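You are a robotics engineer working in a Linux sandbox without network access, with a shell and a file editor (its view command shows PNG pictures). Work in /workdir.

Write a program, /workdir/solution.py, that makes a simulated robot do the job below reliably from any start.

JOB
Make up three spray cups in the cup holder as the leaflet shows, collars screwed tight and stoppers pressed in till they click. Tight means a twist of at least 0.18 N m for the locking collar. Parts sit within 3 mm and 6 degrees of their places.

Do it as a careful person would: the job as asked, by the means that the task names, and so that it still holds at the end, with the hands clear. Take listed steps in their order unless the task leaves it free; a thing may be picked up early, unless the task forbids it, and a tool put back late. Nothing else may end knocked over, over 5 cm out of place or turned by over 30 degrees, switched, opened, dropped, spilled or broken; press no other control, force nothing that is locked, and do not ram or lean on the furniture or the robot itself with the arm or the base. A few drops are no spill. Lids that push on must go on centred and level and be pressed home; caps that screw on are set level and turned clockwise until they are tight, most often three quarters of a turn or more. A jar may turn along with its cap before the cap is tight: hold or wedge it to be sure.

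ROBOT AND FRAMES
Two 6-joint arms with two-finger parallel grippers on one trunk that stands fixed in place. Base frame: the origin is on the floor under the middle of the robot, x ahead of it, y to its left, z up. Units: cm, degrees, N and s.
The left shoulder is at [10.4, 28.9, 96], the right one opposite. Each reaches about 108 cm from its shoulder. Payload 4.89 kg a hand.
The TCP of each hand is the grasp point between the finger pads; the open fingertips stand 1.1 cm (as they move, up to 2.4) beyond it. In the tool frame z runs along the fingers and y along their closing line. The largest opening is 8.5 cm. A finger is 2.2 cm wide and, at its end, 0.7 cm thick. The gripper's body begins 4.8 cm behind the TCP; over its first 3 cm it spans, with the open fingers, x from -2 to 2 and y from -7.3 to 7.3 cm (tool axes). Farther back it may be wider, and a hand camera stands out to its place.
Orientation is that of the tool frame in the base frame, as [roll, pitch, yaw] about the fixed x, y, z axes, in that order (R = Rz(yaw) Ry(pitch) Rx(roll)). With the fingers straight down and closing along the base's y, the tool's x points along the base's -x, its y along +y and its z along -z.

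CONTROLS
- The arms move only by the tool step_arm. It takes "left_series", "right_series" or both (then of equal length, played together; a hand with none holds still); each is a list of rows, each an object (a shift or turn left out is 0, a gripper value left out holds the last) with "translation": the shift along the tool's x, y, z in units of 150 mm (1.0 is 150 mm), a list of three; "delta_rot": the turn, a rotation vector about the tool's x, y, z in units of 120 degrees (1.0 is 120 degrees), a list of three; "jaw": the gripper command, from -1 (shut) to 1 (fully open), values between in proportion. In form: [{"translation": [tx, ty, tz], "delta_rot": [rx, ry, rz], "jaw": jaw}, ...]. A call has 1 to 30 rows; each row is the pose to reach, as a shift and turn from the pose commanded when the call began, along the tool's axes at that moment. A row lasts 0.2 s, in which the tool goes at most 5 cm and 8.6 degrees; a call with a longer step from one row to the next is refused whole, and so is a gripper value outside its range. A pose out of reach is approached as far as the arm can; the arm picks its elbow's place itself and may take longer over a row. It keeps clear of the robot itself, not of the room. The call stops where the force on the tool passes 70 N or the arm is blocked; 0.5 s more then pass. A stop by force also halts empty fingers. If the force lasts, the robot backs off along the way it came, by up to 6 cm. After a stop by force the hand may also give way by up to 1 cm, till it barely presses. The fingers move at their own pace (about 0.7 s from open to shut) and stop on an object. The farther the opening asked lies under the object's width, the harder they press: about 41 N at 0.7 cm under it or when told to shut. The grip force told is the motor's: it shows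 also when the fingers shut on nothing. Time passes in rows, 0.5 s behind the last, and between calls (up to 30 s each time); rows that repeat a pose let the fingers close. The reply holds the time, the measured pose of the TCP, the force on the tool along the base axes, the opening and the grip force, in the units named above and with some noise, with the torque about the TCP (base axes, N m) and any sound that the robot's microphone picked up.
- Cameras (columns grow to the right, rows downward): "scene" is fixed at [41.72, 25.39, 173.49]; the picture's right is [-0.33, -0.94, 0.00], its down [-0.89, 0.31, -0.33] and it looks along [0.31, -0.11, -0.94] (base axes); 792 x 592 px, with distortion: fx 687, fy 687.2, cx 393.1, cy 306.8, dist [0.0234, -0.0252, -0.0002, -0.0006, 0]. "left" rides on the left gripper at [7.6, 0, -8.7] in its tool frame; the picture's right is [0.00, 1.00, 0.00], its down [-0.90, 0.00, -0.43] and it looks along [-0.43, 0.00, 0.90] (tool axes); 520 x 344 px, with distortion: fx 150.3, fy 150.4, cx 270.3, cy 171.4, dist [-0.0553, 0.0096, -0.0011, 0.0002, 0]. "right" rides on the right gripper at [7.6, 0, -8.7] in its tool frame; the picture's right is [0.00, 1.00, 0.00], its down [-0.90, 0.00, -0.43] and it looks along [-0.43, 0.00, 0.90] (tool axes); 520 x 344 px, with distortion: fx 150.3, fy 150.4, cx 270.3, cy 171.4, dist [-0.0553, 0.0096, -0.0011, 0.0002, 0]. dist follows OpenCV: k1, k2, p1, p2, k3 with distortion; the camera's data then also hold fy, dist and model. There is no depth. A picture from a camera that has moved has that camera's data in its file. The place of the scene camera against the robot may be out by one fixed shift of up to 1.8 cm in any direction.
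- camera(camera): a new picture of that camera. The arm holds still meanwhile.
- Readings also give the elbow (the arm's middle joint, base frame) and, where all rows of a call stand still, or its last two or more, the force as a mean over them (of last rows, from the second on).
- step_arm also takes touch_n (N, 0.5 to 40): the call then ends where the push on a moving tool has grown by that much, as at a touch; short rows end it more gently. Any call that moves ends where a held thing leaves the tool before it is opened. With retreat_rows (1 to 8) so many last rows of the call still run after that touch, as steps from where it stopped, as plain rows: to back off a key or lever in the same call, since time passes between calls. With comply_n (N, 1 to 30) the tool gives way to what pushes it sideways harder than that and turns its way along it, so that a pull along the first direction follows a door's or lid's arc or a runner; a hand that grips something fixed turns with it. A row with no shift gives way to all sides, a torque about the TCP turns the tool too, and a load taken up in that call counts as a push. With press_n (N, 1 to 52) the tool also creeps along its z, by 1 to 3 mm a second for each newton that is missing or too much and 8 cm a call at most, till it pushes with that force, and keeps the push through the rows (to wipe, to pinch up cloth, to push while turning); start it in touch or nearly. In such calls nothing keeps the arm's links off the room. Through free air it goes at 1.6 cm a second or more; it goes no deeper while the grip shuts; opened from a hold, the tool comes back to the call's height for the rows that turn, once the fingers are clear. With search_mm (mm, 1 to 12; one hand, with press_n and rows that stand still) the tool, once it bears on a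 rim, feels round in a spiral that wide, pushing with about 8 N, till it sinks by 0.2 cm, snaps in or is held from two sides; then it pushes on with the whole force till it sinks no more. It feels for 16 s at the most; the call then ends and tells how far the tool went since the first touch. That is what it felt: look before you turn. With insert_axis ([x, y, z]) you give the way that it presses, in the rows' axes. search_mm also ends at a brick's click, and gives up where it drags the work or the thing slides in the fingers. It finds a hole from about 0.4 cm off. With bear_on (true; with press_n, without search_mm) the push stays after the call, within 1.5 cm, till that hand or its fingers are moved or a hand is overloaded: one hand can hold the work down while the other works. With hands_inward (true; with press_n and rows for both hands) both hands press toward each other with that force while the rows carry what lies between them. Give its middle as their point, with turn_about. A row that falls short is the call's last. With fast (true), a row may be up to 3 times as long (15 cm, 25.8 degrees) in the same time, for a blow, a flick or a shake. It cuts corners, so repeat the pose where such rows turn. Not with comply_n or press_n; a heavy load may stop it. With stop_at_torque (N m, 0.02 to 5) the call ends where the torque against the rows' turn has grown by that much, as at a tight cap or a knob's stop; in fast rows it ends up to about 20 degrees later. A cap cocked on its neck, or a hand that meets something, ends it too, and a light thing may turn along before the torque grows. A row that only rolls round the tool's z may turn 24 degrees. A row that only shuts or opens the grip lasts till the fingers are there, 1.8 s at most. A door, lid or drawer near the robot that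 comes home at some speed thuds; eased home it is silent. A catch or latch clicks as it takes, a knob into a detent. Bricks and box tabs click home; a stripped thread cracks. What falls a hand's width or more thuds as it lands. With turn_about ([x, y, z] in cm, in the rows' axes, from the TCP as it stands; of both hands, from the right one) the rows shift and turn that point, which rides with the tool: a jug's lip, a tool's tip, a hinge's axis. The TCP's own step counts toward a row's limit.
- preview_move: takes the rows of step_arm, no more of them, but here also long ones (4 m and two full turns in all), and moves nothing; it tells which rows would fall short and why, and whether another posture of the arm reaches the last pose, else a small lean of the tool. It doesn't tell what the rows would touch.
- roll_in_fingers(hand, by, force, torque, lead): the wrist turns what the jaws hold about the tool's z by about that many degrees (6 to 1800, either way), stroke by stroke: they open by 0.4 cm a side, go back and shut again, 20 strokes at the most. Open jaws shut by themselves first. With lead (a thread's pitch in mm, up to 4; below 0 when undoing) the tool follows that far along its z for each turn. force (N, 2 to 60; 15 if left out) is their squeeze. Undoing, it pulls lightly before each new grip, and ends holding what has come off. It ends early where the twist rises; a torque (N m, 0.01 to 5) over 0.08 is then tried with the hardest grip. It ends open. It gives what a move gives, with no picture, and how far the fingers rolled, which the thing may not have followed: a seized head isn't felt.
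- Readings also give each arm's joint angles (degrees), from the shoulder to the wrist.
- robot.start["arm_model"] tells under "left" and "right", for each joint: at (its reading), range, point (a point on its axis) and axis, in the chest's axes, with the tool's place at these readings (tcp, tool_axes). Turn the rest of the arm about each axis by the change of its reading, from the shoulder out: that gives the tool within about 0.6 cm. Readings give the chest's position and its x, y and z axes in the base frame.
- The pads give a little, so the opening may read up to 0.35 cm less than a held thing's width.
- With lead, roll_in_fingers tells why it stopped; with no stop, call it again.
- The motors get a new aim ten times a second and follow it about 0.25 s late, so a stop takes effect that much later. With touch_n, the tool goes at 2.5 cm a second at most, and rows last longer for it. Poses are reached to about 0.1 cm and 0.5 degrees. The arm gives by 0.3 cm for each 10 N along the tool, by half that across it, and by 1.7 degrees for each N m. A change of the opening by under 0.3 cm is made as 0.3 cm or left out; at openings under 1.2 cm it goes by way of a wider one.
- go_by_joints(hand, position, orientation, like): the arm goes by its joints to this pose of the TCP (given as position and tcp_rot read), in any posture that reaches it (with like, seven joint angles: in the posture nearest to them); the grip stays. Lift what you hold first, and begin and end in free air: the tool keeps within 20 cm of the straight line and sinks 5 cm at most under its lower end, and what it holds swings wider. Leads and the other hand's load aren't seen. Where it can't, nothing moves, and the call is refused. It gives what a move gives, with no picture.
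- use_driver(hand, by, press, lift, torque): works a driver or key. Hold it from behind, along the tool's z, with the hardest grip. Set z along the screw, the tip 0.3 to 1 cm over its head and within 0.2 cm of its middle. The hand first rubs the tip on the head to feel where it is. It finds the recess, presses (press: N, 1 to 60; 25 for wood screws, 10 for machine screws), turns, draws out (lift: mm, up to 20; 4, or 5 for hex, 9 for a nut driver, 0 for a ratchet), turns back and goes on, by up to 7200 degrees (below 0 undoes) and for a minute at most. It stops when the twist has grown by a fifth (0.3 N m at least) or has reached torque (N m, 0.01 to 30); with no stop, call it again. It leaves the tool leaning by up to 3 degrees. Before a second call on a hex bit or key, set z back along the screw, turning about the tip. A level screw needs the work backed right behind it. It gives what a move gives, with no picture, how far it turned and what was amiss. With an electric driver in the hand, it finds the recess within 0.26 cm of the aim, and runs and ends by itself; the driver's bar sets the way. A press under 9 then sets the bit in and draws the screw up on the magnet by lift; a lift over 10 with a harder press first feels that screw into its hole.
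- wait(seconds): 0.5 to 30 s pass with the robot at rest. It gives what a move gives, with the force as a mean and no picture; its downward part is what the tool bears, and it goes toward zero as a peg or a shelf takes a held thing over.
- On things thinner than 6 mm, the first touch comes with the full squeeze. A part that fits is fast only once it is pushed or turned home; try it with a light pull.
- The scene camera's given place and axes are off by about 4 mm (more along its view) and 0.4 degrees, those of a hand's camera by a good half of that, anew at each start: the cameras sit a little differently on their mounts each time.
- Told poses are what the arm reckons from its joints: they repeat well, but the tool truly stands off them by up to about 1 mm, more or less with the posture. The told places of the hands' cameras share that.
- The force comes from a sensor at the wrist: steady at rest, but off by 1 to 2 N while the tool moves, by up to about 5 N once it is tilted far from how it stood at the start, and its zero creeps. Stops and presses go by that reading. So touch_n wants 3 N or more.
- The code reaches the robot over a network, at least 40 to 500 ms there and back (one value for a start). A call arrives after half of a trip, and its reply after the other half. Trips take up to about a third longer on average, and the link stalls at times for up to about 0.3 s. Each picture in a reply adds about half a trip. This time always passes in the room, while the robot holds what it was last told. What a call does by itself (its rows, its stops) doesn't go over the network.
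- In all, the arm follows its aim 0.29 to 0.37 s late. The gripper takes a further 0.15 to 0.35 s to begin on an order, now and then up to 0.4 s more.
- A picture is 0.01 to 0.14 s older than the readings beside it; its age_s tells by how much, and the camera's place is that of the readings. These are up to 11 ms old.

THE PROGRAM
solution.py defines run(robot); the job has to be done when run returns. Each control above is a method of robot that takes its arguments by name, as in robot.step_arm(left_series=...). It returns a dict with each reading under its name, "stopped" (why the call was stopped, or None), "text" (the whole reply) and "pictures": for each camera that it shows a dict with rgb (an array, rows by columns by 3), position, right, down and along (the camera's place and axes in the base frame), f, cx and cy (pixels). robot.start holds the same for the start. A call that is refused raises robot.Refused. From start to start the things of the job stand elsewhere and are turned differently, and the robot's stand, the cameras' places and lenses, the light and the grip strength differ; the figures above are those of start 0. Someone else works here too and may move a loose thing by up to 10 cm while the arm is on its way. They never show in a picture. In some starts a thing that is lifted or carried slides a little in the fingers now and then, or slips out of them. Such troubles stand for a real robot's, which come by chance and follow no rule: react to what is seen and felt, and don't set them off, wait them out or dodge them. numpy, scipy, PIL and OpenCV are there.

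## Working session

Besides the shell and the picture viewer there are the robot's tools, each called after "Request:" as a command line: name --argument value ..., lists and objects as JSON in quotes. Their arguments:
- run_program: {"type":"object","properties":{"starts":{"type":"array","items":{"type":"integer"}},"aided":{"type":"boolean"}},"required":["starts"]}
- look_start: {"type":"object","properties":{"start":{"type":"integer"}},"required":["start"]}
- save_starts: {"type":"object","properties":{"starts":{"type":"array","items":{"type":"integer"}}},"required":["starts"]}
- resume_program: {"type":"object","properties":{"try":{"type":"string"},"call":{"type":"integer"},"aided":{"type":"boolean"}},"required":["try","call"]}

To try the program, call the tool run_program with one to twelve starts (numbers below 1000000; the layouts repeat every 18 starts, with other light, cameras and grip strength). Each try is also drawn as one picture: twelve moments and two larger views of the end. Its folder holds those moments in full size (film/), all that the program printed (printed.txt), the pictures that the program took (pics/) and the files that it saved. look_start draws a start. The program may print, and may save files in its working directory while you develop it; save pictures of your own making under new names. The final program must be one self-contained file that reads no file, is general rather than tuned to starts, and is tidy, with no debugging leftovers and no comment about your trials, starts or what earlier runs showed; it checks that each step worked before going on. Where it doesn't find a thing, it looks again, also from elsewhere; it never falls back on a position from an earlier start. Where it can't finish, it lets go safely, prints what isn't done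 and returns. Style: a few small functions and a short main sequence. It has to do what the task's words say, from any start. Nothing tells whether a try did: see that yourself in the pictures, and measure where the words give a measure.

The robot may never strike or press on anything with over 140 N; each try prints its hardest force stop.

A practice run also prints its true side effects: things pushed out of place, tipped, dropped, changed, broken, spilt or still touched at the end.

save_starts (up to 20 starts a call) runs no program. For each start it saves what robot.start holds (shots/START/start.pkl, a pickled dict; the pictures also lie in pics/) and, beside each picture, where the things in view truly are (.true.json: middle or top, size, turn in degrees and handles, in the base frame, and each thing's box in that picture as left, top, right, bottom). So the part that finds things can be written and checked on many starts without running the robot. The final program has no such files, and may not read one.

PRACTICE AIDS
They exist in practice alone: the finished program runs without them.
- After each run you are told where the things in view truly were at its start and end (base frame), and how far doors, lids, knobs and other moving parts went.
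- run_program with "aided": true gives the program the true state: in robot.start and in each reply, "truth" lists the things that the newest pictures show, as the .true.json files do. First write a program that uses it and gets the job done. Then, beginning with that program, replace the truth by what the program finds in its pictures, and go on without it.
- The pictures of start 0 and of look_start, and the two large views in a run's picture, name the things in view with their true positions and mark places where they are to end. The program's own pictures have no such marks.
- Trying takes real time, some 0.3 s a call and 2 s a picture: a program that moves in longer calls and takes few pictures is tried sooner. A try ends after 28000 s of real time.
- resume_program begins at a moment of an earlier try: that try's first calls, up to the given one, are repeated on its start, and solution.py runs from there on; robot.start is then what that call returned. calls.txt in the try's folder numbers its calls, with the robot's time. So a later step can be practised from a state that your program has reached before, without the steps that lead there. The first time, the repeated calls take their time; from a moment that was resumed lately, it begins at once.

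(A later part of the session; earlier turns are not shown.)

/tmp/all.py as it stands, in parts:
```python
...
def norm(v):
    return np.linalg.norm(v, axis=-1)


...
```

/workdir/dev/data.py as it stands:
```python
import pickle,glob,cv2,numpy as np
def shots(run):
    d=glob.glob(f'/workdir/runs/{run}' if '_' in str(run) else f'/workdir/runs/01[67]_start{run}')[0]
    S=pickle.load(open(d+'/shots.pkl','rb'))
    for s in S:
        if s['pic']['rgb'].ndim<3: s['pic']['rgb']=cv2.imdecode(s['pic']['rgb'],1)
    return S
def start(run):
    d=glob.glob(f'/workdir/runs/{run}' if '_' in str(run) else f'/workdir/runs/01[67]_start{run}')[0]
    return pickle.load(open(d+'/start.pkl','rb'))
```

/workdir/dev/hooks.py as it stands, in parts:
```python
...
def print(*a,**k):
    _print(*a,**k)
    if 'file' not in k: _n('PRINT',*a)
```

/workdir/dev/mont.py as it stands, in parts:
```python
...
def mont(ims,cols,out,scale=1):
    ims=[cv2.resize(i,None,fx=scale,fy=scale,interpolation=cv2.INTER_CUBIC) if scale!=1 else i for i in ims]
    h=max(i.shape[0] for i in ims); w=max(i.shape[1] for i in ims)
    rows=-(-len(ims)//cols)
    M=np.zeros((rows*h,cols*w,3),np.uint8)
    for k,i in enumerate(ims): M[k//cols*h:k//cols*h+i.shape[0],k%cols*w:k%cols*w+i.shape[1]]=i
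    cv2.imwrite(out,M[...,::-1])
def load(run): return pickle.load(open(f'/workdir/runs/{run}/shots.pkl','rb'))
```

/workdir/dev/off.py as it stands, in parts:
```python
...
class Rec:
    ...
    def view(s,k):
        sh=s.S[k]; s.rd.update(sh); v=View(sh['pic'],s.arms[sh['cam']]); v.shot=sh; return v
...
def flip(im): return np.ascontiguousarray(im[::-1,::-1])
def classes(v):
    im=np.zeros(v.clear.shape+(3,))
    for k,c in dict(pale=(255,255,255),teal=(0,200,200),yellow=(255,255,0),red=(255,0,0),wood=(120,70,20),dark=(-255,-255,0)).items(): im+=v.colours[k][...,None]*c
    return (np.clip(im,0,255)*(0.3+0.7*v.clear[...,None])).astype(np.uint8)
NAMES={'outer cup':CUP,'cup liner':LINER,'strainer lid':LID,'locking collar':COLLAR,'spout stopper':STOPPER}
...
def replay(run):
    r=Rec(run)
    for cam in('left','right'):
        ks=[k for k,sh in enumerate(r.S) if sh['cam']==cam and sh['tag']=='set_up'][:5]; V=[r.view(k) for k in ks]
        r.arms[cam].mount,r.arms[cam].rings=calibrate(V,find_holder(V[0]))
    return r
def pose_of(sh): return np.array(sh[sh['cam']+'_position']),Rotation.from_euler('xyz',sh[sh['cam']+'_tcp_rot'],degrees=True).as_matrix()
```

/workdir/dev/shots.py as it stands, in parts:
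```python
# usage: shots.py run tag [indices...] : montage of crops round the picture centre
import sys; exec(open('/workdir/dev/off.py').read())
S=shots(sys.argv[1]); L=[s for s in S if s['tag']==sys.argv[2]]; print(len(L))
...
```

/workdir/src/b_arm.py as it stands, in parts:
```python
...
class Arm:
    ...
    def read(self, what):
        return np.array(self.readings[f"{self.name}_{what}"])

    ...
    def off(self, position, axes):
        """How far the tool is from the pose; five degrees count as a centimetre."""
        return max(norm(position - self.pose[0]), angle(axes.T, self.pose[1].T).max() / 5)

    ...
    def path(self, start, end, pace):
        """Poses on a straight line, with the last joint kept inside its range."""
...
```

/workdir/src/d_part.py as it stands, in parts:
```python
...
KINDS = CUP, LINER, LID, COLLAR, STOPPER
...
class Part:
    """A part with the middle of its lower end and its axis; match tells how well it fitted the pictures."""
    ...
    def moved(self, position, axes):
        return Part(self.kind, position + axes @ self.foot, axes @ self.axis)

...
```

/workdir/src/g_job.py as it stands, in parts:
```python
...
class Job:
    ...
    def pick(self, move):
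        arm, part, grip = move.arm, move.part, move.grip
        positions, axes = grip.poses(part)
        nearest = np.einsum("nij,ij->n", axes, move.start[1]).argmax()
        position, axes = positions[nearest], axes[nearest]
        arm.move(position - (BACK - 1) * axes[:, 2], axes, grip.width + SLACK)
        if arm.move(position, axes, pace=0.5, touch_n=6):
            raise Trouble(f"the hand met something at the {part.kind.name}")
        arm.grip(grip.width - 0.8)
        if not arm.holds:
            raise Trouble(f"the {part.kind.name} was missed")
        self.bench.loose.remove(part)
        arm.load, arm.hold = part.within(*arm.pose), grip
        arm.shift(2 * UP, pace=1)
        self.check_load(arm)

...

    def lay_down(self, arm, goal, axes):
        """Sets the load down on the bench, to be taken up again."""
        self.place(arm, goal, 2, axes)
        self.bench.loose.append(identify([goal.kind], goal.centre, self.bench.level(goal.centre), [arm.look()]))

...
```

```bash
cd /workdir && for s in 40 42 44 49; do echo == $s; tail -n 3 runs/019_start$s/log.txt | cut -c1-220; grep -c camera runs/019_start$s/log.txt; ls runs/019_start$s/pics | wc -l; done; for s in 36 39 46 48; do echo == $s;  tail -n 1 runs/019_start$s/log.txt | cut -c1-220; grep -c camera runs/019_start$s/log.txt; done; free -m
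```

```text
== 40
471 camera left shot 152
472 t961.4 r1411 L 5  [66.94, 37.03, 96.04] [179.6, -0.1, 179.8] F [1.1, -0.2, 0.7] M [0.02, 0.16, 0.0] o 8.53 0.0
473 camera left shot 153
154
314
== 42
197 camera right shot 63
198 t316.0 r281 R 3  [82.99, -33.99, 96.06] [179.9, 0.0, -179.8] F [-0.5, -0.6, -0.2] M [0.1, -0.05, -0.02] o 8.53 0.2
199 camera right shot 64
65
136
== 44
341 t640.2 r918 L 9  [79.49, 7.82, 87.62] [179.9, 0.2, -150.1] F [1.1, 0.9, 1.0] M [-0.12, 0.16, -0.01] o 7.0 0.0
342 camera left shot 108
# t640 c342 sight left 1 1 [0.07 0.01] 0.29 err [-0.01 -0.04  0.  ] tilt 0/0
109
224
== 49
289 t421.7 r449 R 4  [56.02, -5.17, 95.93] [179.9, 0.2, 179.9] F [0.6, -0.5, 0.1] M [0.09, 0.06, 0.0] o 8.53 0.0
290 camera right shot 97
291 t425.8 r463 R 8  [58.24, -38.92, 97.82] [179.6, -0.1, -179.7] F [-0.3, -0.1, -0.4] M [0.04, -0.06, -0.01] o 8.53 0.1
98
202
== 36
680 t1460.0 r1894 L 11  [72.86, 47.05, 98.1] [-179.8, -0.2, -179.7] F [-0.1, -0.1, 0.0] M [0.06, -0.02, 0.02] o 0.0 25.5
134
== 39
543 t997.5 r1522 R 1  [57.8, -34.09, 97.97] [180.0, 0.1, 179.9] F [-0.9, -0.3, 0.1] M [0.06, -0.1, -0.02] o 0.0 32.8
102
== 46
542 t1095.2 r1593 R 7  [68.01, -39.21, 98.01] [179.8, 0.0, -179.9] F [0.0, 1.5, -0.3] M [-0.16, 0.02, 0.0] o 0.0 30.5
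102
== 48
# t1090 c483 PRINT Not finished: liner 3 could not be put in place
155
               total        used        free      shared  buff/cache   available
Mem:            3987         338        3545          13         324        3648
Swap:              0           0           0
```

```bash
cd /workdir && grep '^#' runs/019_start49/log.txt | cut -c1-200 | tail -n 45
```

```text
# t53 c48 PLAN cup [58.72 27.01 78.74] 0 left lean 0 tw 0 cost 0.2 | tilt 0 roll -41 -> [67.98 -9.82 78.6 ] tilt 0 roll -0 
# t70 c51 approach True 0.57 err [ 0.04  0.11 -0.04] tilt 0/0
# t77 c56 load 4.91 36.9 err [0.02 0.12 0.01] tilt 0/0 m0.55 | fit err [ 0.2   0.23 -0.06] tilt 4/0 m0.66 
# t82 c60 load 4.91 37.4 err [ 0.09  0.06 -0.15] tilt 0/0 m0.13 | fit err [ 0.09  0.06 -0.16] tilt 0/0 m0.13 
# t87 c63 lowered short -0.04 F [-0.1  0.   1. ] err [ 0.16  0.02 -0.04] tilt 0/0 
# t94 c68 sight left 0 1 [-0.02  0.05] 0.17 err [0.08 0.06 0.  ] tilt 0/0
# t94 c68 PLAN cup [56.48 19.56 78.72] 0 left lean 0 tw 0 cost 0.1 | tilt 0 roll -4 -> [68.   -1.02 78.6 ] tilt 0 roll 35 
# t98 c71 approach True 0.44 err [0.01 0.08 0.  ] tilt 0/0
# t106 c76 load 4.97 41.7 err [-0.02  0.09 -0.04] tilt 0/0 m0.57 | fit err [ 0.17  0.04 -0.08] tilt 4/0 m0.64 
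# t110 c80 load 4.97 42.1 err [ 0.04 -0.    0.02] tilt 0/0 m0.00 | fit err [ 0.09 -0.11  0.08] tilt 1/0 m0.01 
# t116 c83 lowered short 0.0 F [-0.5  0.2  0.7] err [0.04 0.03 0.  ] tilt 0/0 
# t122 c88 sight left 1 1 [0.   0.02] 0.22 err [0.03 0.03 0.  ] tilt 0/0
# t122 c88 PLAN cup [59.7  44.08 76.28] 87 left lean 105 tw 180 cost 5.3 | tilt 18 roll 100 -> [57.5   6.98 76.33] tilt 18 roll -19 STAGE
# t128 c91 approach True 0.66 err [0.1  0.14 0.01] tilt 87/87
# t136 c96 load 4.73 41.3 err [ 0.   -0.08  0.08] tilt 87/84 m0.32 | fit err [-0.01 -0.04 -0.21] tilt 83/84 m0.73 SLID
# t142 c100 load 4.73 41.2 err [ 0.04 -0.04 -0.19] tilt 87/89 m0.67 | fit err [ 0.05 -0.03 -0.19] tilt 88/89 m0.68 
# t147 c103 lowered short -0.16 F [-0.5  0.5  3. ] err [ 0.07 -0.07 -0.21] tilt 87/89 
# t149 c106 PLAN cup [57.38  6.73 76.3 ] 87 left lean 30 tw 180 cost 3.7 | tilt 57 roll -21 -> [68.03  7.78 78.6 ] tilt 30 roll -46 
# t155 c110 PRINT cup 3: the cup is no longer where it was; looking again
# t178 c130 FOUND cup:2 liner:2 lid:3 collar:3 stopper:3 sock 1 minmatch 0.45
# t208 c152 FOUND cup:2 liner:2 lid:3 collar:3 stopper:3 sock 1 minmatch 0.46
# t208 c152 PLAN cup [70.6  26.81 78.84] 1 left lean 0 tw 0 cost 0.4 | tilt 1 roll -42 -> [68.03  7.78 78.6 ] tilt 0 roll 42 
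# t223 c155 approach True 0.46 err [13.31 20.2   2.25] tilt 4/87
# t230 c160 load 4.45 10.0 err [13.24 20.22  4.15] tilt 4/87 m0.12 | fit err [13.49 20.41  3.62] tilt 8/87 m0.14 
# t236 c164 load 4.45 10.0 err [0.03 8.86 3.7 ] tilt 0/0 m0.02 | fit err [0.04 8.84 3.71] tilt 0/0 m0.01 
# t241 c167 lowered short -0.16 F [0.3 0.7 0.5] err [ 0.09  8.78 -0.16] tilt 0/0 
# t247 c172 sight left 2 1 [-0.14  0.38] 0.13 err [-0.08  9.18  0.  ] tilt 0/0
# t247 c172 PLAN liner [72.21 34.11 78.58] 1 left lean 0 tw 180 cost 0.1 | tilt 1 roll 1 -> [67.98 -9.82 78.9 ] tilt 0 roll 10 
# t250 c174 sight left 0 1 [-0.08 -0.01] 0.18 err [ 0.02 -0.    0.  ] tilt 0/0
# t254 c177 approach True 0.82 err [ 0.07  0.03 -0.02] tilt 0/0
# t261 c182 load 4.39 8.5 err [ 0.04  0.04 -0.09] tilt 0/0 m0.51 | fit err [ 0.23  0.06 -0.46] tilt 1/0 m0.63 
# t265 c185 load 4.39 8.2 err [ 0.07  0.03 -0.1 ] tilt 0/1 m0.12 | fit err [ 0.14 -0.02 -0.08] tilt 1/1 m0.18 
# t272 c188 lowered short -0.25 F [-0.1  0.3  0.2] err [ 0.03 -0.01 -0.1 ] tilt 0/1 
# t286 c193 sight left 0 2 [-0.11  0.02] 0.61 err [-0.01  0.13  0.  ] tilt 0/0
# t286 c193 PLAN liner [75.71 18.27 77.17] 56 left lean 55 tw 0 cost 5.3 | tilt 1 roll -3 -> [68.   -1.02 78.9 ] tilt 55 roll -21 
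# t288 c195 sight left 1 1 [-0.04  0.04] 0.22 err [-0.01  0.05  0.  ] tilt 0/0
# t292 c198 approach True 0.55 err [ 0.08 -0.04 -0.05] tilt 57/59
# t300 c203 load 4.47 9.6 err [ 0.15 -0.01  0.05] tilt 57/59 m0.16 | fit err [ 0.05 -0.02 -1.04] tilt 54/59 m0.81 SLID
# t305 c207 load 4.45 9.4 err [ 0.82  0.05 -0.59] tilt 0/3 m0.03 | fit err [ 0.88  0.05 -0.61] tilt 0/3 m0.03 
# t308 c209 lowered short 3.55 F [-0.1 -0.5  1.5] err [ 1.34 -0.02 -1.  ] tilt 0/13 BLOCKED
# t309 c210 PRINT liner 2: the part slipped out; looking again
# t330 c229 FOUND cup:1 liner:0 lid:3 collar:3 stopper:3 sock 1 minmatch 0.49
# t360 c251 FOUND cup:1 liner:0 lid:3 collar:3 stopper:3 sock 2 minmatch 0.59
# t360 c251 PRINT liner 2: no way to bring a liner to the holder; looking again
# t392 c269 FOUND cup:1 liner:0 lid:3 collar:3 stopper:3 sock 1 minmatch 0.5
```

```bash
cd /workdir && for s in 36 39 46; do echo == $s; grep '^#' runs/019_start$s/log.txt | grep -E 'SLID|BLOCK|PRINT|STAGE|FOUND|approach False' | cut -c1-190; done
```

```text
== 36
# t64 c48 FOUND cup:3 liner:3 lid:3 collar:3 stopper:3 sock 1 minmatch 0.61
# t438 c247 lowered short 0.72 F [-1.  -0.1  0.2] err [ 0.04 -0.15  0.02] tilt 0/0 BLOCKED
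# t552 c303 lowered short 0.48 F [-0.6 -0.1  0.6] err [-0.02 -0.16 -0.03] tilt 0/0 BLOCKED
# t944 c440 PRINT stopper 2: stopped in row 5 (right hand): the held thing left the tool; the commanded pose is now the measured one; looking again
# t986 c462 FOUND cup:0 liner:0 lid:0 collar:0 stopper:2 sock 3 minmatch 0.62
# t1056 c488 PLAN stopper [87.95 -8.7  76.17] 99 right lean 99 tw 270 cost 11.1 | tilt 0 roll -73 -> [71.94  0.95 74.86] tilt 0 roll 23 STAGE
# t1067 c493 approach False 0.62 err [ 0.04 -0.19  0.01] tilt 99/99
# t1067 c493 PLAN stopper [88.04 -8.69 76.11] 99 right lean 99 tw 90 cost 10.9 | tilt 10 roll -69 -> [71.94  0.95 74.86] tilt 0 roll -22 STAGE
# t1082 c502 load 2.53 33.3 err [-0.07 -0.19  0.03] tilt 99/88 m0.23 | fit err [-0.06 -0.16  0.19] tilt 99/88 m0.43 SLID
# t1136 c529 load 1.41 23.9 err [-0.11 -0.01 -0.26] tilt 0/1 m0.00 | fit err [-0.26 -0.06  0.14] tilt 1/1 m0.58 SLID
# t1142 c532 lowered short 0.96 F [-1.9  0.7  1.8] err [-0.28 -0.13  0.15] tilt 0/2 BLOCKED
# t1148 c537 lowered short 0.92 F [-2.   0.6  1.9] err [-0.25 -0.11  0.11] tilt 0/2 BLOCKED
# t1155 c542 lowered short 0.96 F [-2.   1.   2.1] err [-0.2  -0.13  0.15] tilt 0/1 BLOCKED
# t1156 c543 PRINT stopper 1: the stopper does not go in; looking again
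# t1163 c546 load 1.41 23.0 err [-0.22  0.2   0.14] tilt 99/98 m0.00 | fit err [ 0.12 -0.14  0.01] tilt 98/98 m0.79 SLID
# t1216 c575 FOUND cup:0 liner:0 lid:0 collar:0 stopper:1 sock 3 minmatch 0.64
# t1216 c575 PLAN stopper [71.96  1.11 74.8 ] 99 left lean 99 tw 180 cost 5.1 | tilt 0 roll 24 -> [71.94  0.95 74.86] tilt 0 roll 23 STAGE
# t1291 c604 approach False 0.69 err [0.01 0.01 0.34] tilt 180/99
# t1291 c604 PLAN stopper [72.11  0.81 75.24] 180 left lean 140 tw 180 cost 7.8 | tilt 40 roll -2 -> [71.94  0.95 74.86] tilt 41 roll -102 STAGE
# t1305 c610 PRINT stopper 1: the stopper is no longer where it was; looking again
# t1342 c631 FOUND cup:0 liner:0 lid:0 collar:0 stopper:1 sock 3 minmatch 0.62
# t1342 c631 PLAN stopper [72.16  0.67 74.78] 99 left lean 99 tw 180 cost 5.1 | tilt 0 roll 22 -> [71.94  0.95 74.86] tilt 0 roll 23 STAGE
# t1432 c668 load 1.41 20.5 err [-0.02 -0.07 -0.23] tilt 0/3 m0.13 | fit err [-0.11 -0.11  0.06] tilt 1/3 m0.66 SLID
== 39
# t57 c48 FOUND cup:3 liner:3 lid:3 collar:3 stopper:3 sock 1 minmatch 0.61
# t124 c88 PLAN cup [54.18 43.91 76.25] 87 left lean 87 tw 180 cost 3.8 | tilt 0 roll 24 -> [56.92 11.98 76.33] tilt 0 roll -18 STAGE
# t154 c110 PRINT cup 3: the cup is no longer where it was; looking again
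# t177 c130 FOUND cup:1 liner:3 lid:3 collar:3 stopper:3 sock 1 minmatch 0.53
# t789 c448 load 1.36 29.4 err [ 0.03 -0.02 -0.03] tilt 0/0 m0.25 | fit err [-0.01 -0.04 -0.15] tilt 1/0 m0.50 SLID
# t889 c485 PLAN stopper [ 78.29 -32.19  74.84] 99 right lean 99 tw 180 cost 7.3 | tilt 10 roll -82 -> [56.92 -4.02 74.86] tilt 0 roll -20 STAGE
# t945 c514 approach False 0.70 err [-0.32 -0.39  1.32] tilt 73/99
# t949 c518 approach False 0.70 err [ 0.26  0.06 -0.  ] tilt 99/99
== 46
# t58 c48 FOUND cup:3 liner:3 lid:3 collar:3 stopper:3 sock 2 minmatch 0.63
# t184 c114 PRINT liner 1: the liner was missed; looking again
# t210 c134 FOUND cup:0 liner:3 lid:3 collar:3 stopper:3 sock 3 minmatch 0.59
# t466 c275 load 5.77 36.7 err [ 0.14 -0.08 -0.04] tilt 0/0 m0.58 | fit err [-0.02 -0.23  0.26] tilt 4/0 m0.84 SLID
# t736 c379 load 5.71 36.9 err [ 0.03  0.02 -0.12] tilt 0/0 m0.58 | fit err [-0.03 -0.2   0.19] tilt 3/0 m0.82 SLID
# t896 c442 PLAN stopper [ 83.52 -43.15  75.57] 140 right lean 140 tw 0 cost 7.6 | tilt 0 roll 30 -> [67.44 -1.05 74.86] tilt 41 roll -77 STAGE
# t907 c447 approach False 0.59 err [ 0.01 -0.14  0.05] tilt 180/180
# t907 c447 PLAN stopper [ 83.61 -43.24  75.25] 180 right lean 140 tw 0 cost 8.2 | tilt 40 roll 60 -> [67.44 -1.05 74.86] tilt 41 roll -77 STAGE
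# t923 c456 load 1.79 26.8 err [-0.09 -0.15  0.14] tilt 180/180 m0.25 | fit err [-0.09 -0.04  0.09] tilt 180/180 m0.51 SLID
# t1002 c495 PLAN stopper [ 82.26 -27.96  75.94] 99 right lean 99 tw 0 cost 8.5 | tilt 0 roll 17 -> [67.44 -9.05 74.86] tilt 0 roll -118 STAGE
# t1025 c508 load 1.76 26.6 err [ 0.04  0.15 -0.  ] tilt 99/97 m0.29 | fit err [ 0.1   0.09 -0.22] tilt 98/97 m0.94 SLID
```

```bash
cd /workdir && ls runs/019_start49/pics | sed -n '118,130p' | tr '\n' ' '; cat runs/019_start49/pics/224_left.json | head -c 700; echo; sed -n '195,212p' runs/019_start49/calls.txt | cut -c1-150; cat dev/mont.py
```

```text
212_left.png 215_left.json 215_left.png 224_left.json 224_left.png 226_left.json 226_left.png 230_left.json 230_left.png 235_left.json 235_left.png 239_left.json 239_left.png {"position": [67.82, -9.75, 96.39], "right": [-0.7626, 0.6469, -0.0026], "down": [0.5833, 0.6893, 0.4297], "along": [0.2797, 0.3262, -0.9029], "f": 150.3, "cx": 270.3, "cy": 171.4, "fy": 150.4, "dist": [-0.0553, 0.0096, -0.0011, 0.0002, 0], "model": "radial", "age_s": 0.103}
195 288.5 s camera
196 290.1 s step_arm
197 292.4 s step_arm
198 292.4 s camera
199 295.1 s step_arm
200 297.5 s step_arm
201 298.8 s step_arm
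202 300.0 s step_arm
203 300.1 s camera
204 301.4 s step_arm
205 303.7 s step_arm
206 304.6 s step_arm
207 304.6 s camera
208 305.5 s step_arm
209 307.5 s step_arm
210 309.0 s step_arm
211 310.5 s step_arm
212 312.8 s step_arm
import sys,pickle,cv2,numpy as np
def mont(ims,cols,out,scale=1):
    ims=[cv2.resize(i,None,fx=scale,fy=scale,interpolation=cv2.INTER_CUBIC) if scale!=1 else i for i in ims]
    h=max(i.shape[0] for i in ims); w=max(i.shape[1] for i in ims)
    rows=-(-len(ims)//cols)
    M=np.zeros((rows*h,cols*w,3),np.uint8)
    for k,i in enumerate(ims): M[k//cols*h:k//cols*h+i.shape[0],k%cols*w:k%cols*w+i.shape[1]]=i
    cv2.imwrite(out,M[...,::-1])
def load(run): return pickle.load(open(f'/workdir/runs/{run}/shots.pkl','rb'))
```

```bash
cd /workdir && python - <<'E'
import sys; sys.path.insert(0,'dev')
from mont import *; import glob
F=[f for f in sorted(glob.glob('runs/019_start49/pics/*.png'))]
print(len(F),F[:5])
F=[f for f in F if '/000_' not in f]
print(F[59:63])
ims=[cv2.imread(f)[::-1,::-1,::-1] for f in F[59:63]]
mont(ims,2,'pics/a.png',1.5)
E
```

```text
101 ['runs/019_start49/pics/000_left.png', 'runs/019_start49/pics/000_right.png', 'runs/019_start49/pics/000_scene.png', 'runs/019_start49/pics/004_left.png', 'runs/019_start49/pics/009_left.png']
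['runs/019_start49/pics/230_left.png', 'runs/019_start49/pics/235_left.png', 'runs/019_start49/pics/239_left.png', 'runs/019_start49/pics/246_left.png']
```

View /workdir/pics/a.png

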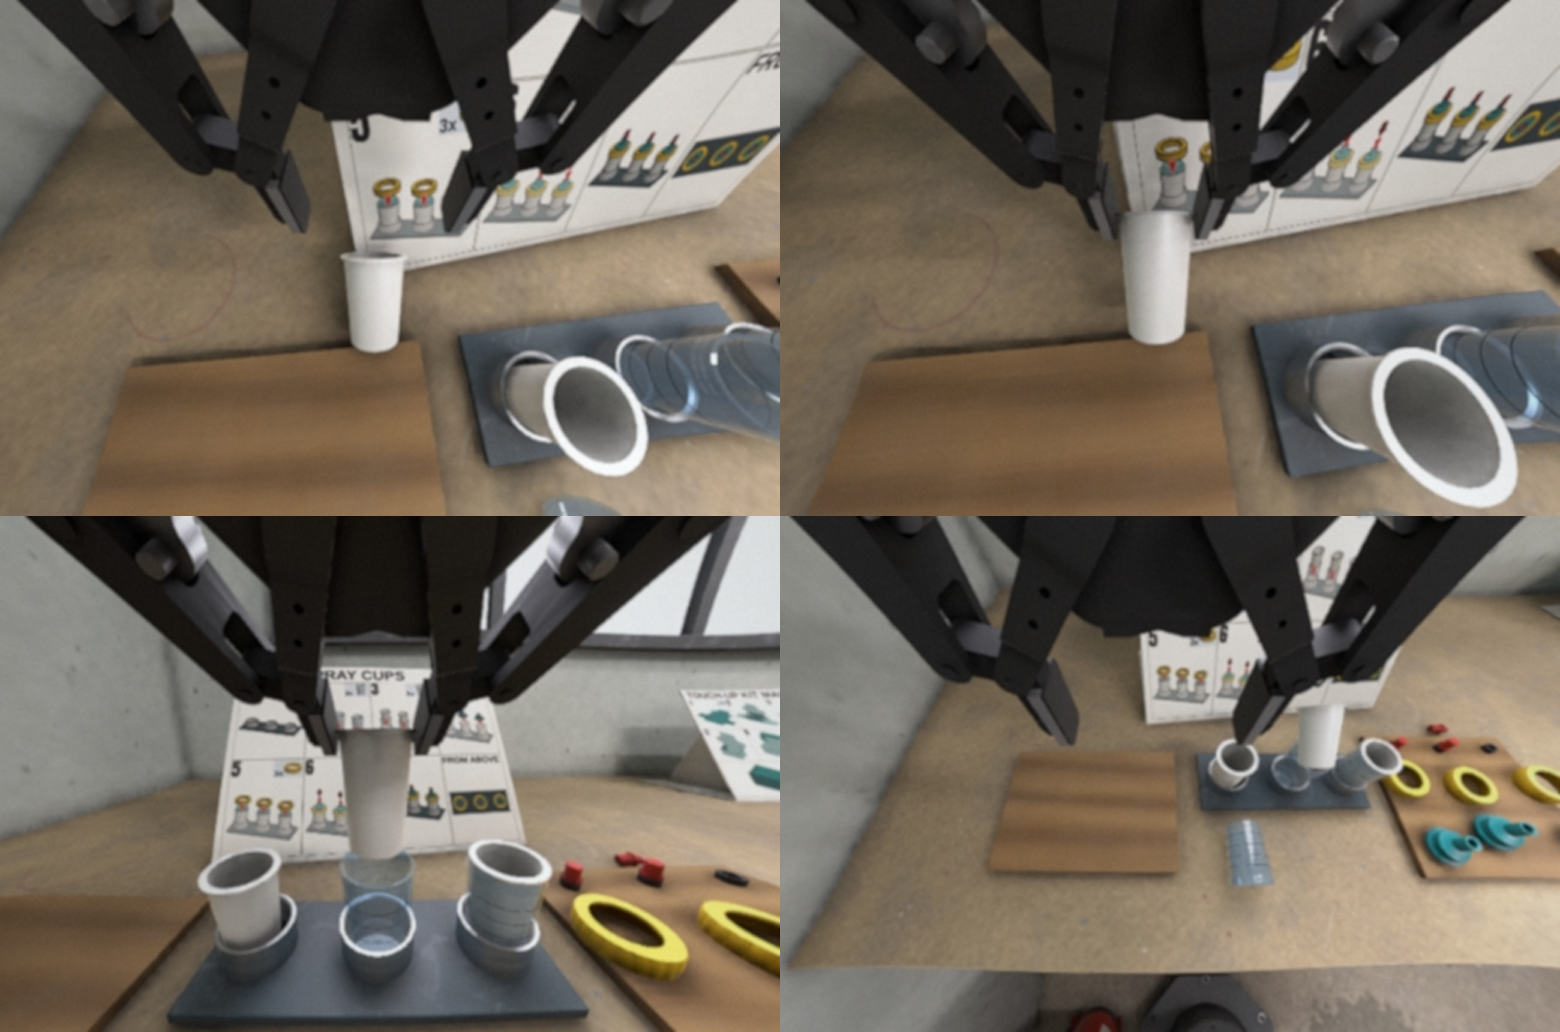

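```bash
cd /workdir && python - <<'E'
import glob,re,numpy as np
n=0
for f in sorted(glob.glob('runs/01[89]*/log.txt')):
    kind=None;prev=None
    for l in open(f):
        if ' PLAN ' in l: kind=l.split()[4]; lean=l.split('lean')[1].split()[0]; prev=None
        if l.startswith('#') and ' load ' in l:
            m=re.findall(r'err \[([^\]]*)\] tilt (\d+)/(\d+) m([\d.]+)',l)
            if len(m)<2: continue
            n+=1
            e=np.array(m[0][0].split(),float); e2=np.array(m[1][0].split(),float)
            if np.linalg.norm(e)>0.27 or abs(int(m[0][1])-int(m[0][2]))>3: print(f[5:16],l.split()[2],kind,lean,'pre',e,m[0][1:],'fit',e2,m[1][1:],'SLID' in l)
print(n)
E
grep -n -B14 -A3 'held thing left' runs/019_start36/log.txt | cut -c1-200 | head -40
```

```text
019_start36 c502 stopper 99 pre [-0.07 -0.19  0.03] ('99', '88', '0.23') fit [-0.06 -0.16  0.19] ('99', '88', '0.43') True
019_start36 c506 stopper 99 pre [0.02 0.01 0.21] ('99', '88', '0.35') fit [-0.01 -0.02  0.08] ('99', '88', '0.41') False
019_start36 c529 stopper 45 pre [-0.11 -0.01 -0.26] ('0', '1', '0.00') fit [-0.26 -0.06  0.14] ('1', '1', '0.58') True
019_start36 c534 stopper 45 pre [-0.2  -0.04  0.18] ('0', '1', '0.72') fit [-0.21 -0.04  0.22] ('0', '1', '0.79') False
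019_start36 c539 stopper 45 pre [-0.19 -0.14  0.15] ('0', '1', '0.72') fit [-0.19 -0.14  0.16] ('0', '1', '0.82') False
019_start36 c546 stopper 45 pre [-0.22  0.2   0.14] ('99', '98', '0.00') fit [ 0.12 -0.14  0.01] ('98', '98', '0.79') True
019_start36 c587 stopper 99 pre [-0.16  0.21 -0.16] ('99', '96', '0.00') fit [-0.07  0.12  0.19] ('99', '96', '0.22') False
019_start39 c527 stopper 45 pre [0.19 0.09 0.03] ('99', '93', '0.56') fit [0.24 0.1  0.02] ('98', '93', '0.59') False
019_start39 c530 stopper 45 pre [ 0.21 -0.03 -0.02] ('0', '6', '0.41') fit [ 0.25 -0.05 -0.03] ('1', '6', '0.41') False
019_start40 c184 liner 84 pre [-0.29  0.07 -0.76] ('85', '83', '0.44') fit [-0.44  0.05 -1.22] ('87', '83', '0.53') False
019_start44 c145 liner 84 pre [-0.44 -0.07 -1.12] ('84', '83', '0.44') fit [-0.52 -0.07 -1.52] ('87', '83', '0.79') True
019_start46 c484 stopper 45 pre [ 0.06  0.15 -0.05] ('0', '6', '0.51') fit [ 0.03  0.13 -0.03] ('0', '6', '0.50') False
019_start48 c182 liner 84 pre [-0.38  0.02 -1.15] ('84', '83', '0.56') fit [-0.6   0.   -1.57] ('86', '83', '0.79') True
019_start49 c160 cup 0 pre [13.24 20.22  4.15] ('4', '87', '0.12') fit [13.49 20.41  3.62] ('8', '87', '0.14') False
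019_start49 c164 cup 0 pre [0.03 8.86 3.7 ] ('0', '0', '0.02') fit [0.04 8.84 3.71] ('0', '0', '0.01') False
019_start49 c207 liner 55 pre [ 0.82  0.05 -0.59] ('0', '3', '0.03') fit [ 0.88  0.05 -0.61] ('0', '3', '0.03') False
166
529-429 camera right shot 75
530-# t922 c429 sight right 1 4 [ 0.05 -0.01] 0.44 err [ 0.1  -0.09  0.3 ] tilt 0/0
531-430 t924.4 r1439 R 1  [78.09, 3.05, 90.59] [-179.9, -0.1, 49.9] F [-0.5, -0.3, 0.2] M [0.06, -0.08, 0.0] o 3.97 0.0
532-431 t929.8 r1442 R 22  [86.52, -28.67, 85.63] [-179.9, 15.2, -176.3] F [-0.6, 0.2, 0.7] M [-0.01, -0.06, 0.0] o 3.97 0.1
533-432 t931.0 r1443 R 1  [86.4, -28.57, 83.96] [-179.9, 15.2, -176.4] F [-0.8, 0.1, 0.7] M [0.01, -0.07, 0.0] o 3.97 0.0
534-433 camera right shot 76
535-# t931 c433 approach True 0.77 err [ 0.05 -0.17  0.06] tilt 0/0
536-434 t933.9 r1446 R 1  [86.72, -28.72, 82.98] [-179.5, 15.0, -171.4] F [-1.1, 0.4, 1.0] M [-0.02, -0.1, -0.01] o 2.37 0.1
537-435 t936.5 r1448 R 8 {'touch_n': 6} [87.68, -28.52, 79.13] [180.0, 15.2, -172.0] F [-0.7, 0.0, 0.9] M [0.04, -0.07, 0.0] o 2.37 0.1
538-436 t938.3 r1449 R 1  [87.67, -28.5, 79.11] [-179.9, 15.2, -172.0] F [-0.7, -0.2, 0.8] M [0.04, -0.08, 0.01] o 1.41 26.0
539-437 t939.9 r1451 R 3  [87.69, -28.53, 81.12] [-179.9, 15.2, -172.0] F [-1.1, -0.1, 0.3] M [0.02, -0.13, -0.01] o 1.41 25.1
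540-438 camera right shot 77
541-# t940 c438 load 1.41 25.1 err [ 0.07 -0.1  -0.03] tilt 0/2 m0.30 | fit err [ 0.07 -0.1  -0.13] tilt 1/2 m0.50 
542-439 t942.0 r1453 R 2  [87.71, -28.54, 88.43] [180.0, 15.1, -172.0] F [-0.8, 0.0, 0.5] M [0.03, -0.1, -0.02] o 1.41 25.9
543:440 t944.0 r1455 R 8  [84.49, -6.39, 89.76] [-179.8, 14.6, -158.3] F [-0.4, -0.5, 0.3] M [0.09, -0.06, 0.0] o 0.51 0.2 heard: thud stopped in row 5 (right hand): the held thing left the tool; the 
544:# t944 c440 PRINT stopper 2: stopped in row 5 (right hand): the held thing left the tool; the commanded pose is now the measured one; looking again
545-441 t946.2 r1457 R 6  [72.94, -29.22, 98.03] [179.6, 0.1, -179.9] F [0.0, -0.1, 0.3] M [0.02, 0.02, -0.01] o 0.51 0.0
546-442 t948.8 r1458 L 1  [73.01, 47.08, 97.94] [180.0, 0.1, 179.8] F [-0.2, 0.5, 0.0] M [-0.04, -0.02, 0.02] o 8.51 0.0
547-443 t951.7 r1460 L 5  [76.94, 28.13, 96.01] [180.0, 0.1, 179.8] F [-0.5, 0.7, -0.3] M [-0.06, -0.06, 0.0] o 8.51 0.1
```

```bash
cd /workdir && cat > /tmp/slide.py <<'E'
exec(open('/workdir/dev/off.py').read())
import os
for d in sorted(glob.glob('/workdir/runs/01[89]*')):
    if not os.path.exists(d+'/shots.pkl'): continue
    S=pickle.load(open(d+'/shots.pkl','rb')); prev=None; out=[]
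    for s in S:
        if s['tag']!='check_load': prev=None; continue
        p,R=pose_of(s); L=Part(KINDS[[k.name for k in KINDS].index(s['load'][0])],s['load'][1],s['load'][2]).moved(p,R)
        c=[t for t in s['truth'] if NAMES.get(t['name']) is L.kind]
        if not c: continue
        t=min(c,key=lambda t:norm(L.centre-t['centre'])); loc=(t['centre']-p)@R
        if prev is not None: out.append(f"{L.kind.name[:3]}{norm(loc-prev):.2f}"+(str(loc-prev) if norm(loc-prev)>0.16 else ''))
        prev=loc
    print(d[-11:],*out)
print(t)
E
python /tmp/slide.py
```

```text
Traceback (most recent call last):
  File "/tmp/slide.py", line 8, in <module>
    p,R=pose_of(s); L=Part(KINDS[[k.name for k in KINDS].index(s['load'][0])],s['load'][1],s['load'][2]).moved(p,R)
                                                               ~^^^^^^^^
KeyError: 'load'
```

```bash
cd /workdir && sed -i "s/if s\['tag'\]!='check_load':/if s['tag']!='check_load' or 'load' not in s:/" /tmp/slide.py && python /tmp/slide.py
```

```text
018_start18
018_start19
018_start22
018_start27
019_start36 cup0.12 cup0.12 cup0.04 lin0.05 lin0.12 lin0.03 lid0.08 lid0.10 lid0.09 col0.03 col0.05 col0.06 col0.03 col0.07 sto0.08 sto0.06 sto0.16[ 0.15  0.05 -0.01] sto0.15 sto0.08 sto0.10 sto0.16 sto0.45[-0.45  0.05 -0.02] sto0.03 sto0.15
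019_start39 cup0.05 cup0.08 cup0.11 cup0.22[-0.12  0.01  0.18] lin0.08 lin0.12 lin0.18[-0.11 -0.14  0.  ] lid0.05 lid0.08 lid0.08 col0.08 col0.06 col0.05 sto0.09 sto0.06 sto0.06 sto0.27[ 0.27  0.02 -0.01]
019_start46 cup0.07 cup0.07 cup0.12 lin0.10 lin0.04 lin0.10 lid0.04 lid0.04 lid0.05 col0.12 col0.06 col0.07 sto0.06 sto0.09 sto0.06 sto0.05 sto0.09
019_start48 cup0.10 cup0.05 cup0.12 cup0.10 lin0.10 lin0.14 lin0.09
{'name': 'cup liner', 'centre': [72.8, 11.9, 79.3], 'size': [5.0, 5.0, 6.8], 'yaw': 91.0, 'tilt': 83, 'foot_top_z': [76.0, 82.6]}
```

```bash
cd /workdir && grep '^#' runs/019_start48/log.txt | cut -c1-180 | sed -n '26,50p'; python - <<'E'
exec(open('/workdir/dev/off.py').read())
r=replay('019_start48')
ks=[k for k,s in enumerate(r.S) if s['tag'] in('approach','lay_down')]
print([(k,r.S[k]['n'],r.S[k]['tag']) for k in ks])
ims=[]
for k in ks[5:8]:
    v=r.view(k); ims+=[flip(v.lens['rgb']),flip(classes(v))]
mont(ims,2,'pics/a.png',1.4)
E
```

```text
# t235 c129 sight left 0 1 [-0.06 -0.04] 0.28 err [-0.02 -0.12  0.  ] tilt 0/0
# t240 c132 approach True 0.83 err [-0.03 -0.07  0.05] tilt 0/0
# t250 c137 load 4.48 8.8 err [-0.07  0.03 -0.01] tilt 0/0 m0.50 | fit err [ 0.15  0.07 -0.12] tilt 1/0 m0.54 
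# t255 c140 load 4.48 7.8 err [-0.02  0.01  0.06] tilt 0/0 m0.15 | fit err [ 0.12 -0.1   0.01] tilt 1/0 m0.20 
# t263 c143 lowered short -0.33 F [0.2 0.7 0.7] err [-0.02 -0.01  0.01] tilt 0/1 
# t275 c149 sight left 0 2 [-0.1  -0.05] 0.72 err [-0.06 -0.03  0.  ] tilt 0/0
# t275 c149 PLAN liner [86.65 23.22 78.6 ] 0 left lean 0 tw 180 cost 0.7 | tilt 0 roll -18 -> [82.94  3.97 78.9 ] tilt 0 roll 33 
# t275 c149 sight left 1 1 [-0.04 -0.04] 0.72 err [-0.04 -0.12  0.  ] tilt 0/0
# t282 c152 approach True 0.75 err [ 0.05 -0.09 -0.01] tilt 1/0
# t291 c157 load 4.48 8.5 err [ 0.03  0.02 -0.01] tilt 1/0 m0.53 | fit err [ 0.23  0.08 -0.22] tilt 1/0 m0.61 
# t296 c160 load 4.48 8.4 err [-0.04 -0.08 -0.12] tilt 0/1 m0.04 | fit err [ 0.01 -0.14 -0.11] tilt 2/1 m0.07 
# t304 c163 lowered short -0.22 F [-0.1  0.2  1.1] err [-0.04 -0.01 -0.07] tilt 0/0 
# t314 c168 sight left 1 2 [-0.06 -0.06] 0.84 err [-0.06 -0.04  0.  ] tilt 0/0
# t314 c168 PLAN liner [93.47 31.34 76.07] 84 left lean 84 tw 0 cost 5.0 | tilt 0 roll -2 -> [72.44 11.97 76.17] tilt 0 roll 166 STAGE
# t332 c172 approach True 0.65 err [ 0.04 -0.07 -0.01] tilt 84/84
# t342 c177 load 3.67 12.9 err [ 0.06 -0.09 -0.04] tilt 84/84 m0.20 | fit err [ 0.35 -0.08 -1.2 ] tilt 85/84 m0.59 SLID
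# t352 c182 load 3.67 13.2 err [-0.38  0.02 -1.15] tilt 84/83 m0.56 | fit err [-0.6   0.   -1.57] tilt 86/83 m0.79 SLID
# t358 c185 lowered short -0.22 F [0.  0.7 0.7] err [-0.64  0.01 -1.65] tilt 85/82 
# t362 c188 PLAN liner [72.96 11.95 76.13] 84 left lean 30 tw 180 cost 3.7 | tilt 54 roll -12 -> [82.93 12.77 78.9 ] tilt 30 roll -81 
# t362 c188 sight left 2 1 [0.05 0.02] 0.84 err [ 0.02 -0.06  0.  ] tilt 0/0
# t373 c193 PRINT liner 3: the liner is no longer where it was; looking again
# t405 c213 FOUND cup:0 liner:1 lid:3 collar:3 stopper:3 sock 1 minmatch 0.61
# t405 c213 PLAN liner [73.09 12.05 76.22] 84 left lean 30 tw 180 cost 3.7 | tilt 54 roll -12 -> [82.93 12.77 78.9 ] tilt 30 roll -81 
# t423 c216 sight left 2 1 [0.04 0.01] 0.27 err [ 0.01 -0.07  0.  ] tilt 0/0
# t430 c220 PRINT liner 3: the liner is no longer where it was; looking again
[(18, 51, 'approach'), (22, 72, 'approach'), (26, 93, 'approach'), (29, 108, 'lay_down'), (30, 112, 'approach'), (34, 132, 'approach'), (38, 152, 'approach'), (42, 172, 'approach'), (45, 188, 'lay_down'), (46, 193, 'approach'), (56, 220, 'approach'), (66, 247, 'approach'), (76, 274, 'approach'), (86, 301, 'approach'), (96, 328, 'approach'), (106, 355, 'approach'), (116, 382, 'approach'), (126, 409, 'approach'), (136, 436, 'approach'), (146, 463, 'approach')]
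```

View /workdir/pics/a.png

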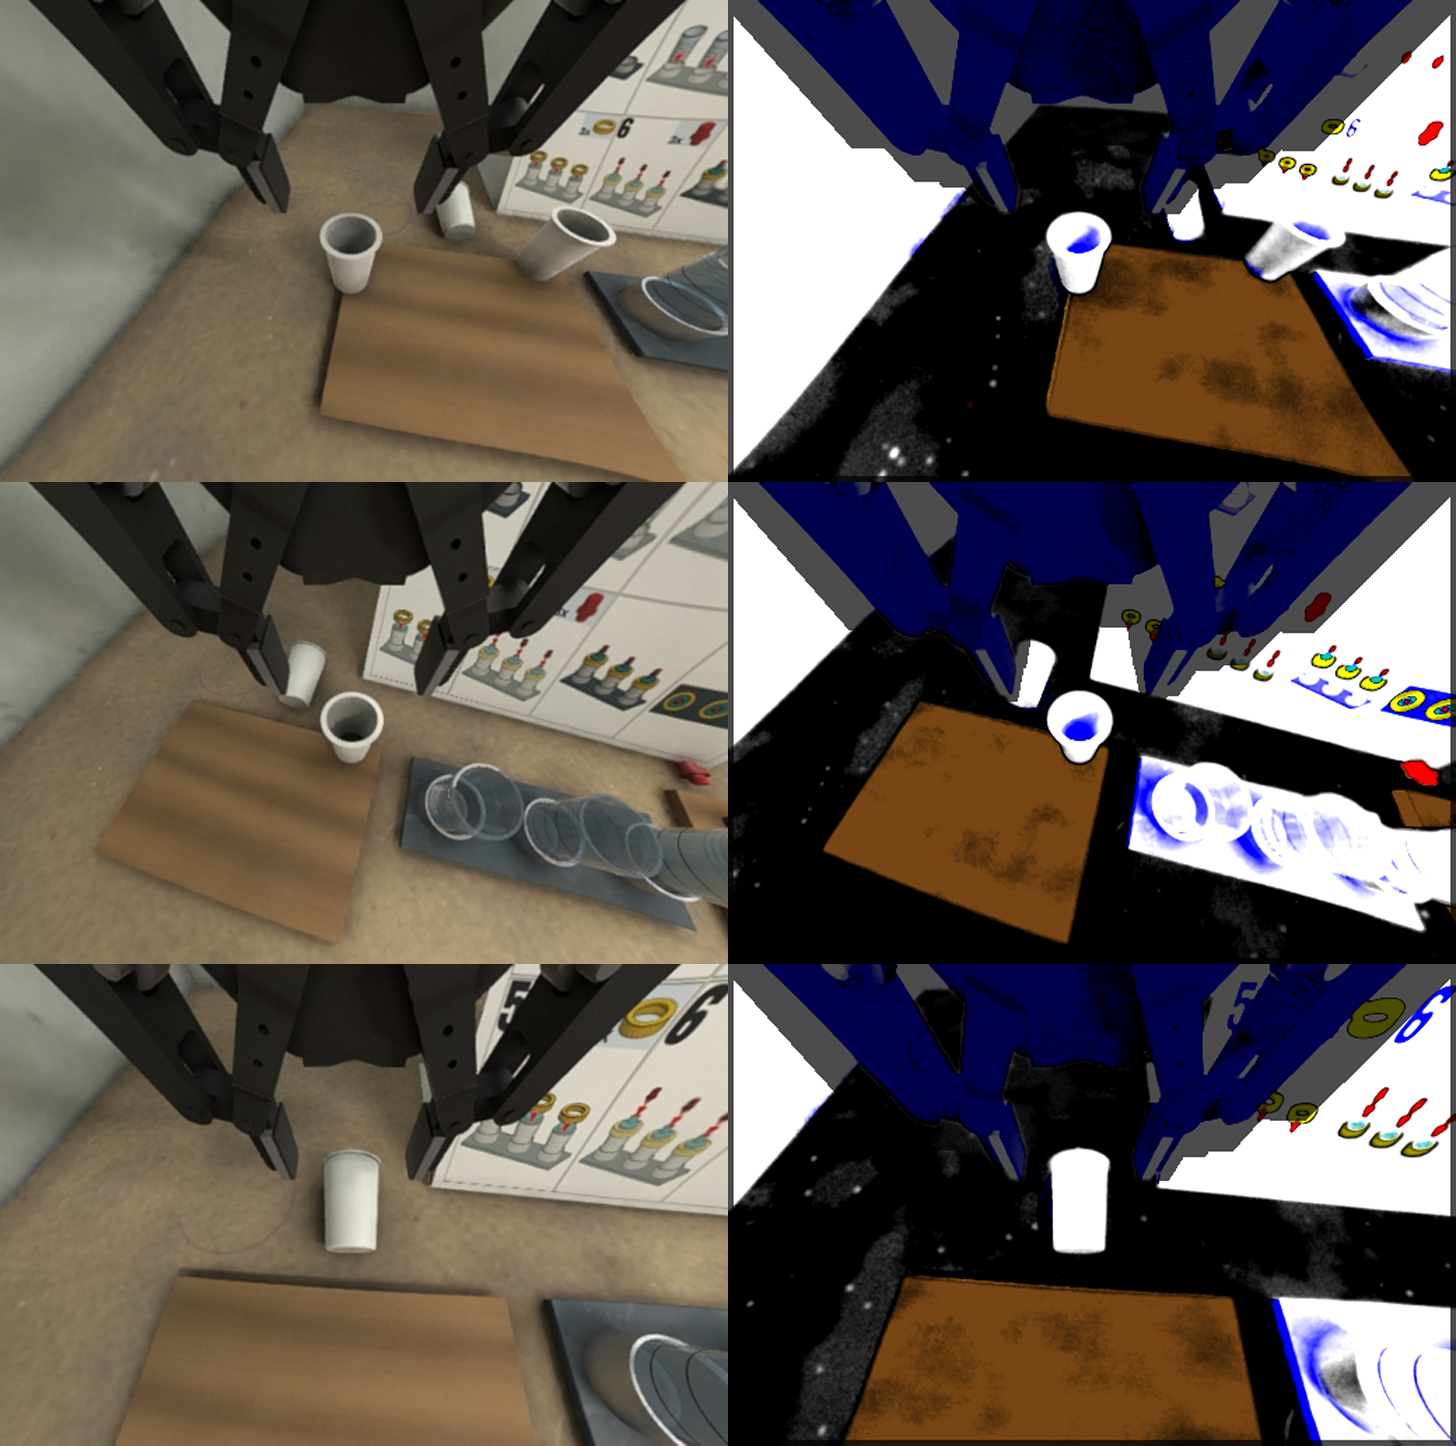

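```bash
cd /workdir && python - <<'E'
exec(open('/workdir/dev/off.py').read())
r=replay('019_start48')
ims=[]
for k in (29,30,45,46):
    v=r.view(k); ims+=[flip(v.lens['rgb']),flip(classes(v))]
mont(ims,2,'pics/a.png',1.1)
E
```

```text
(no output)
```

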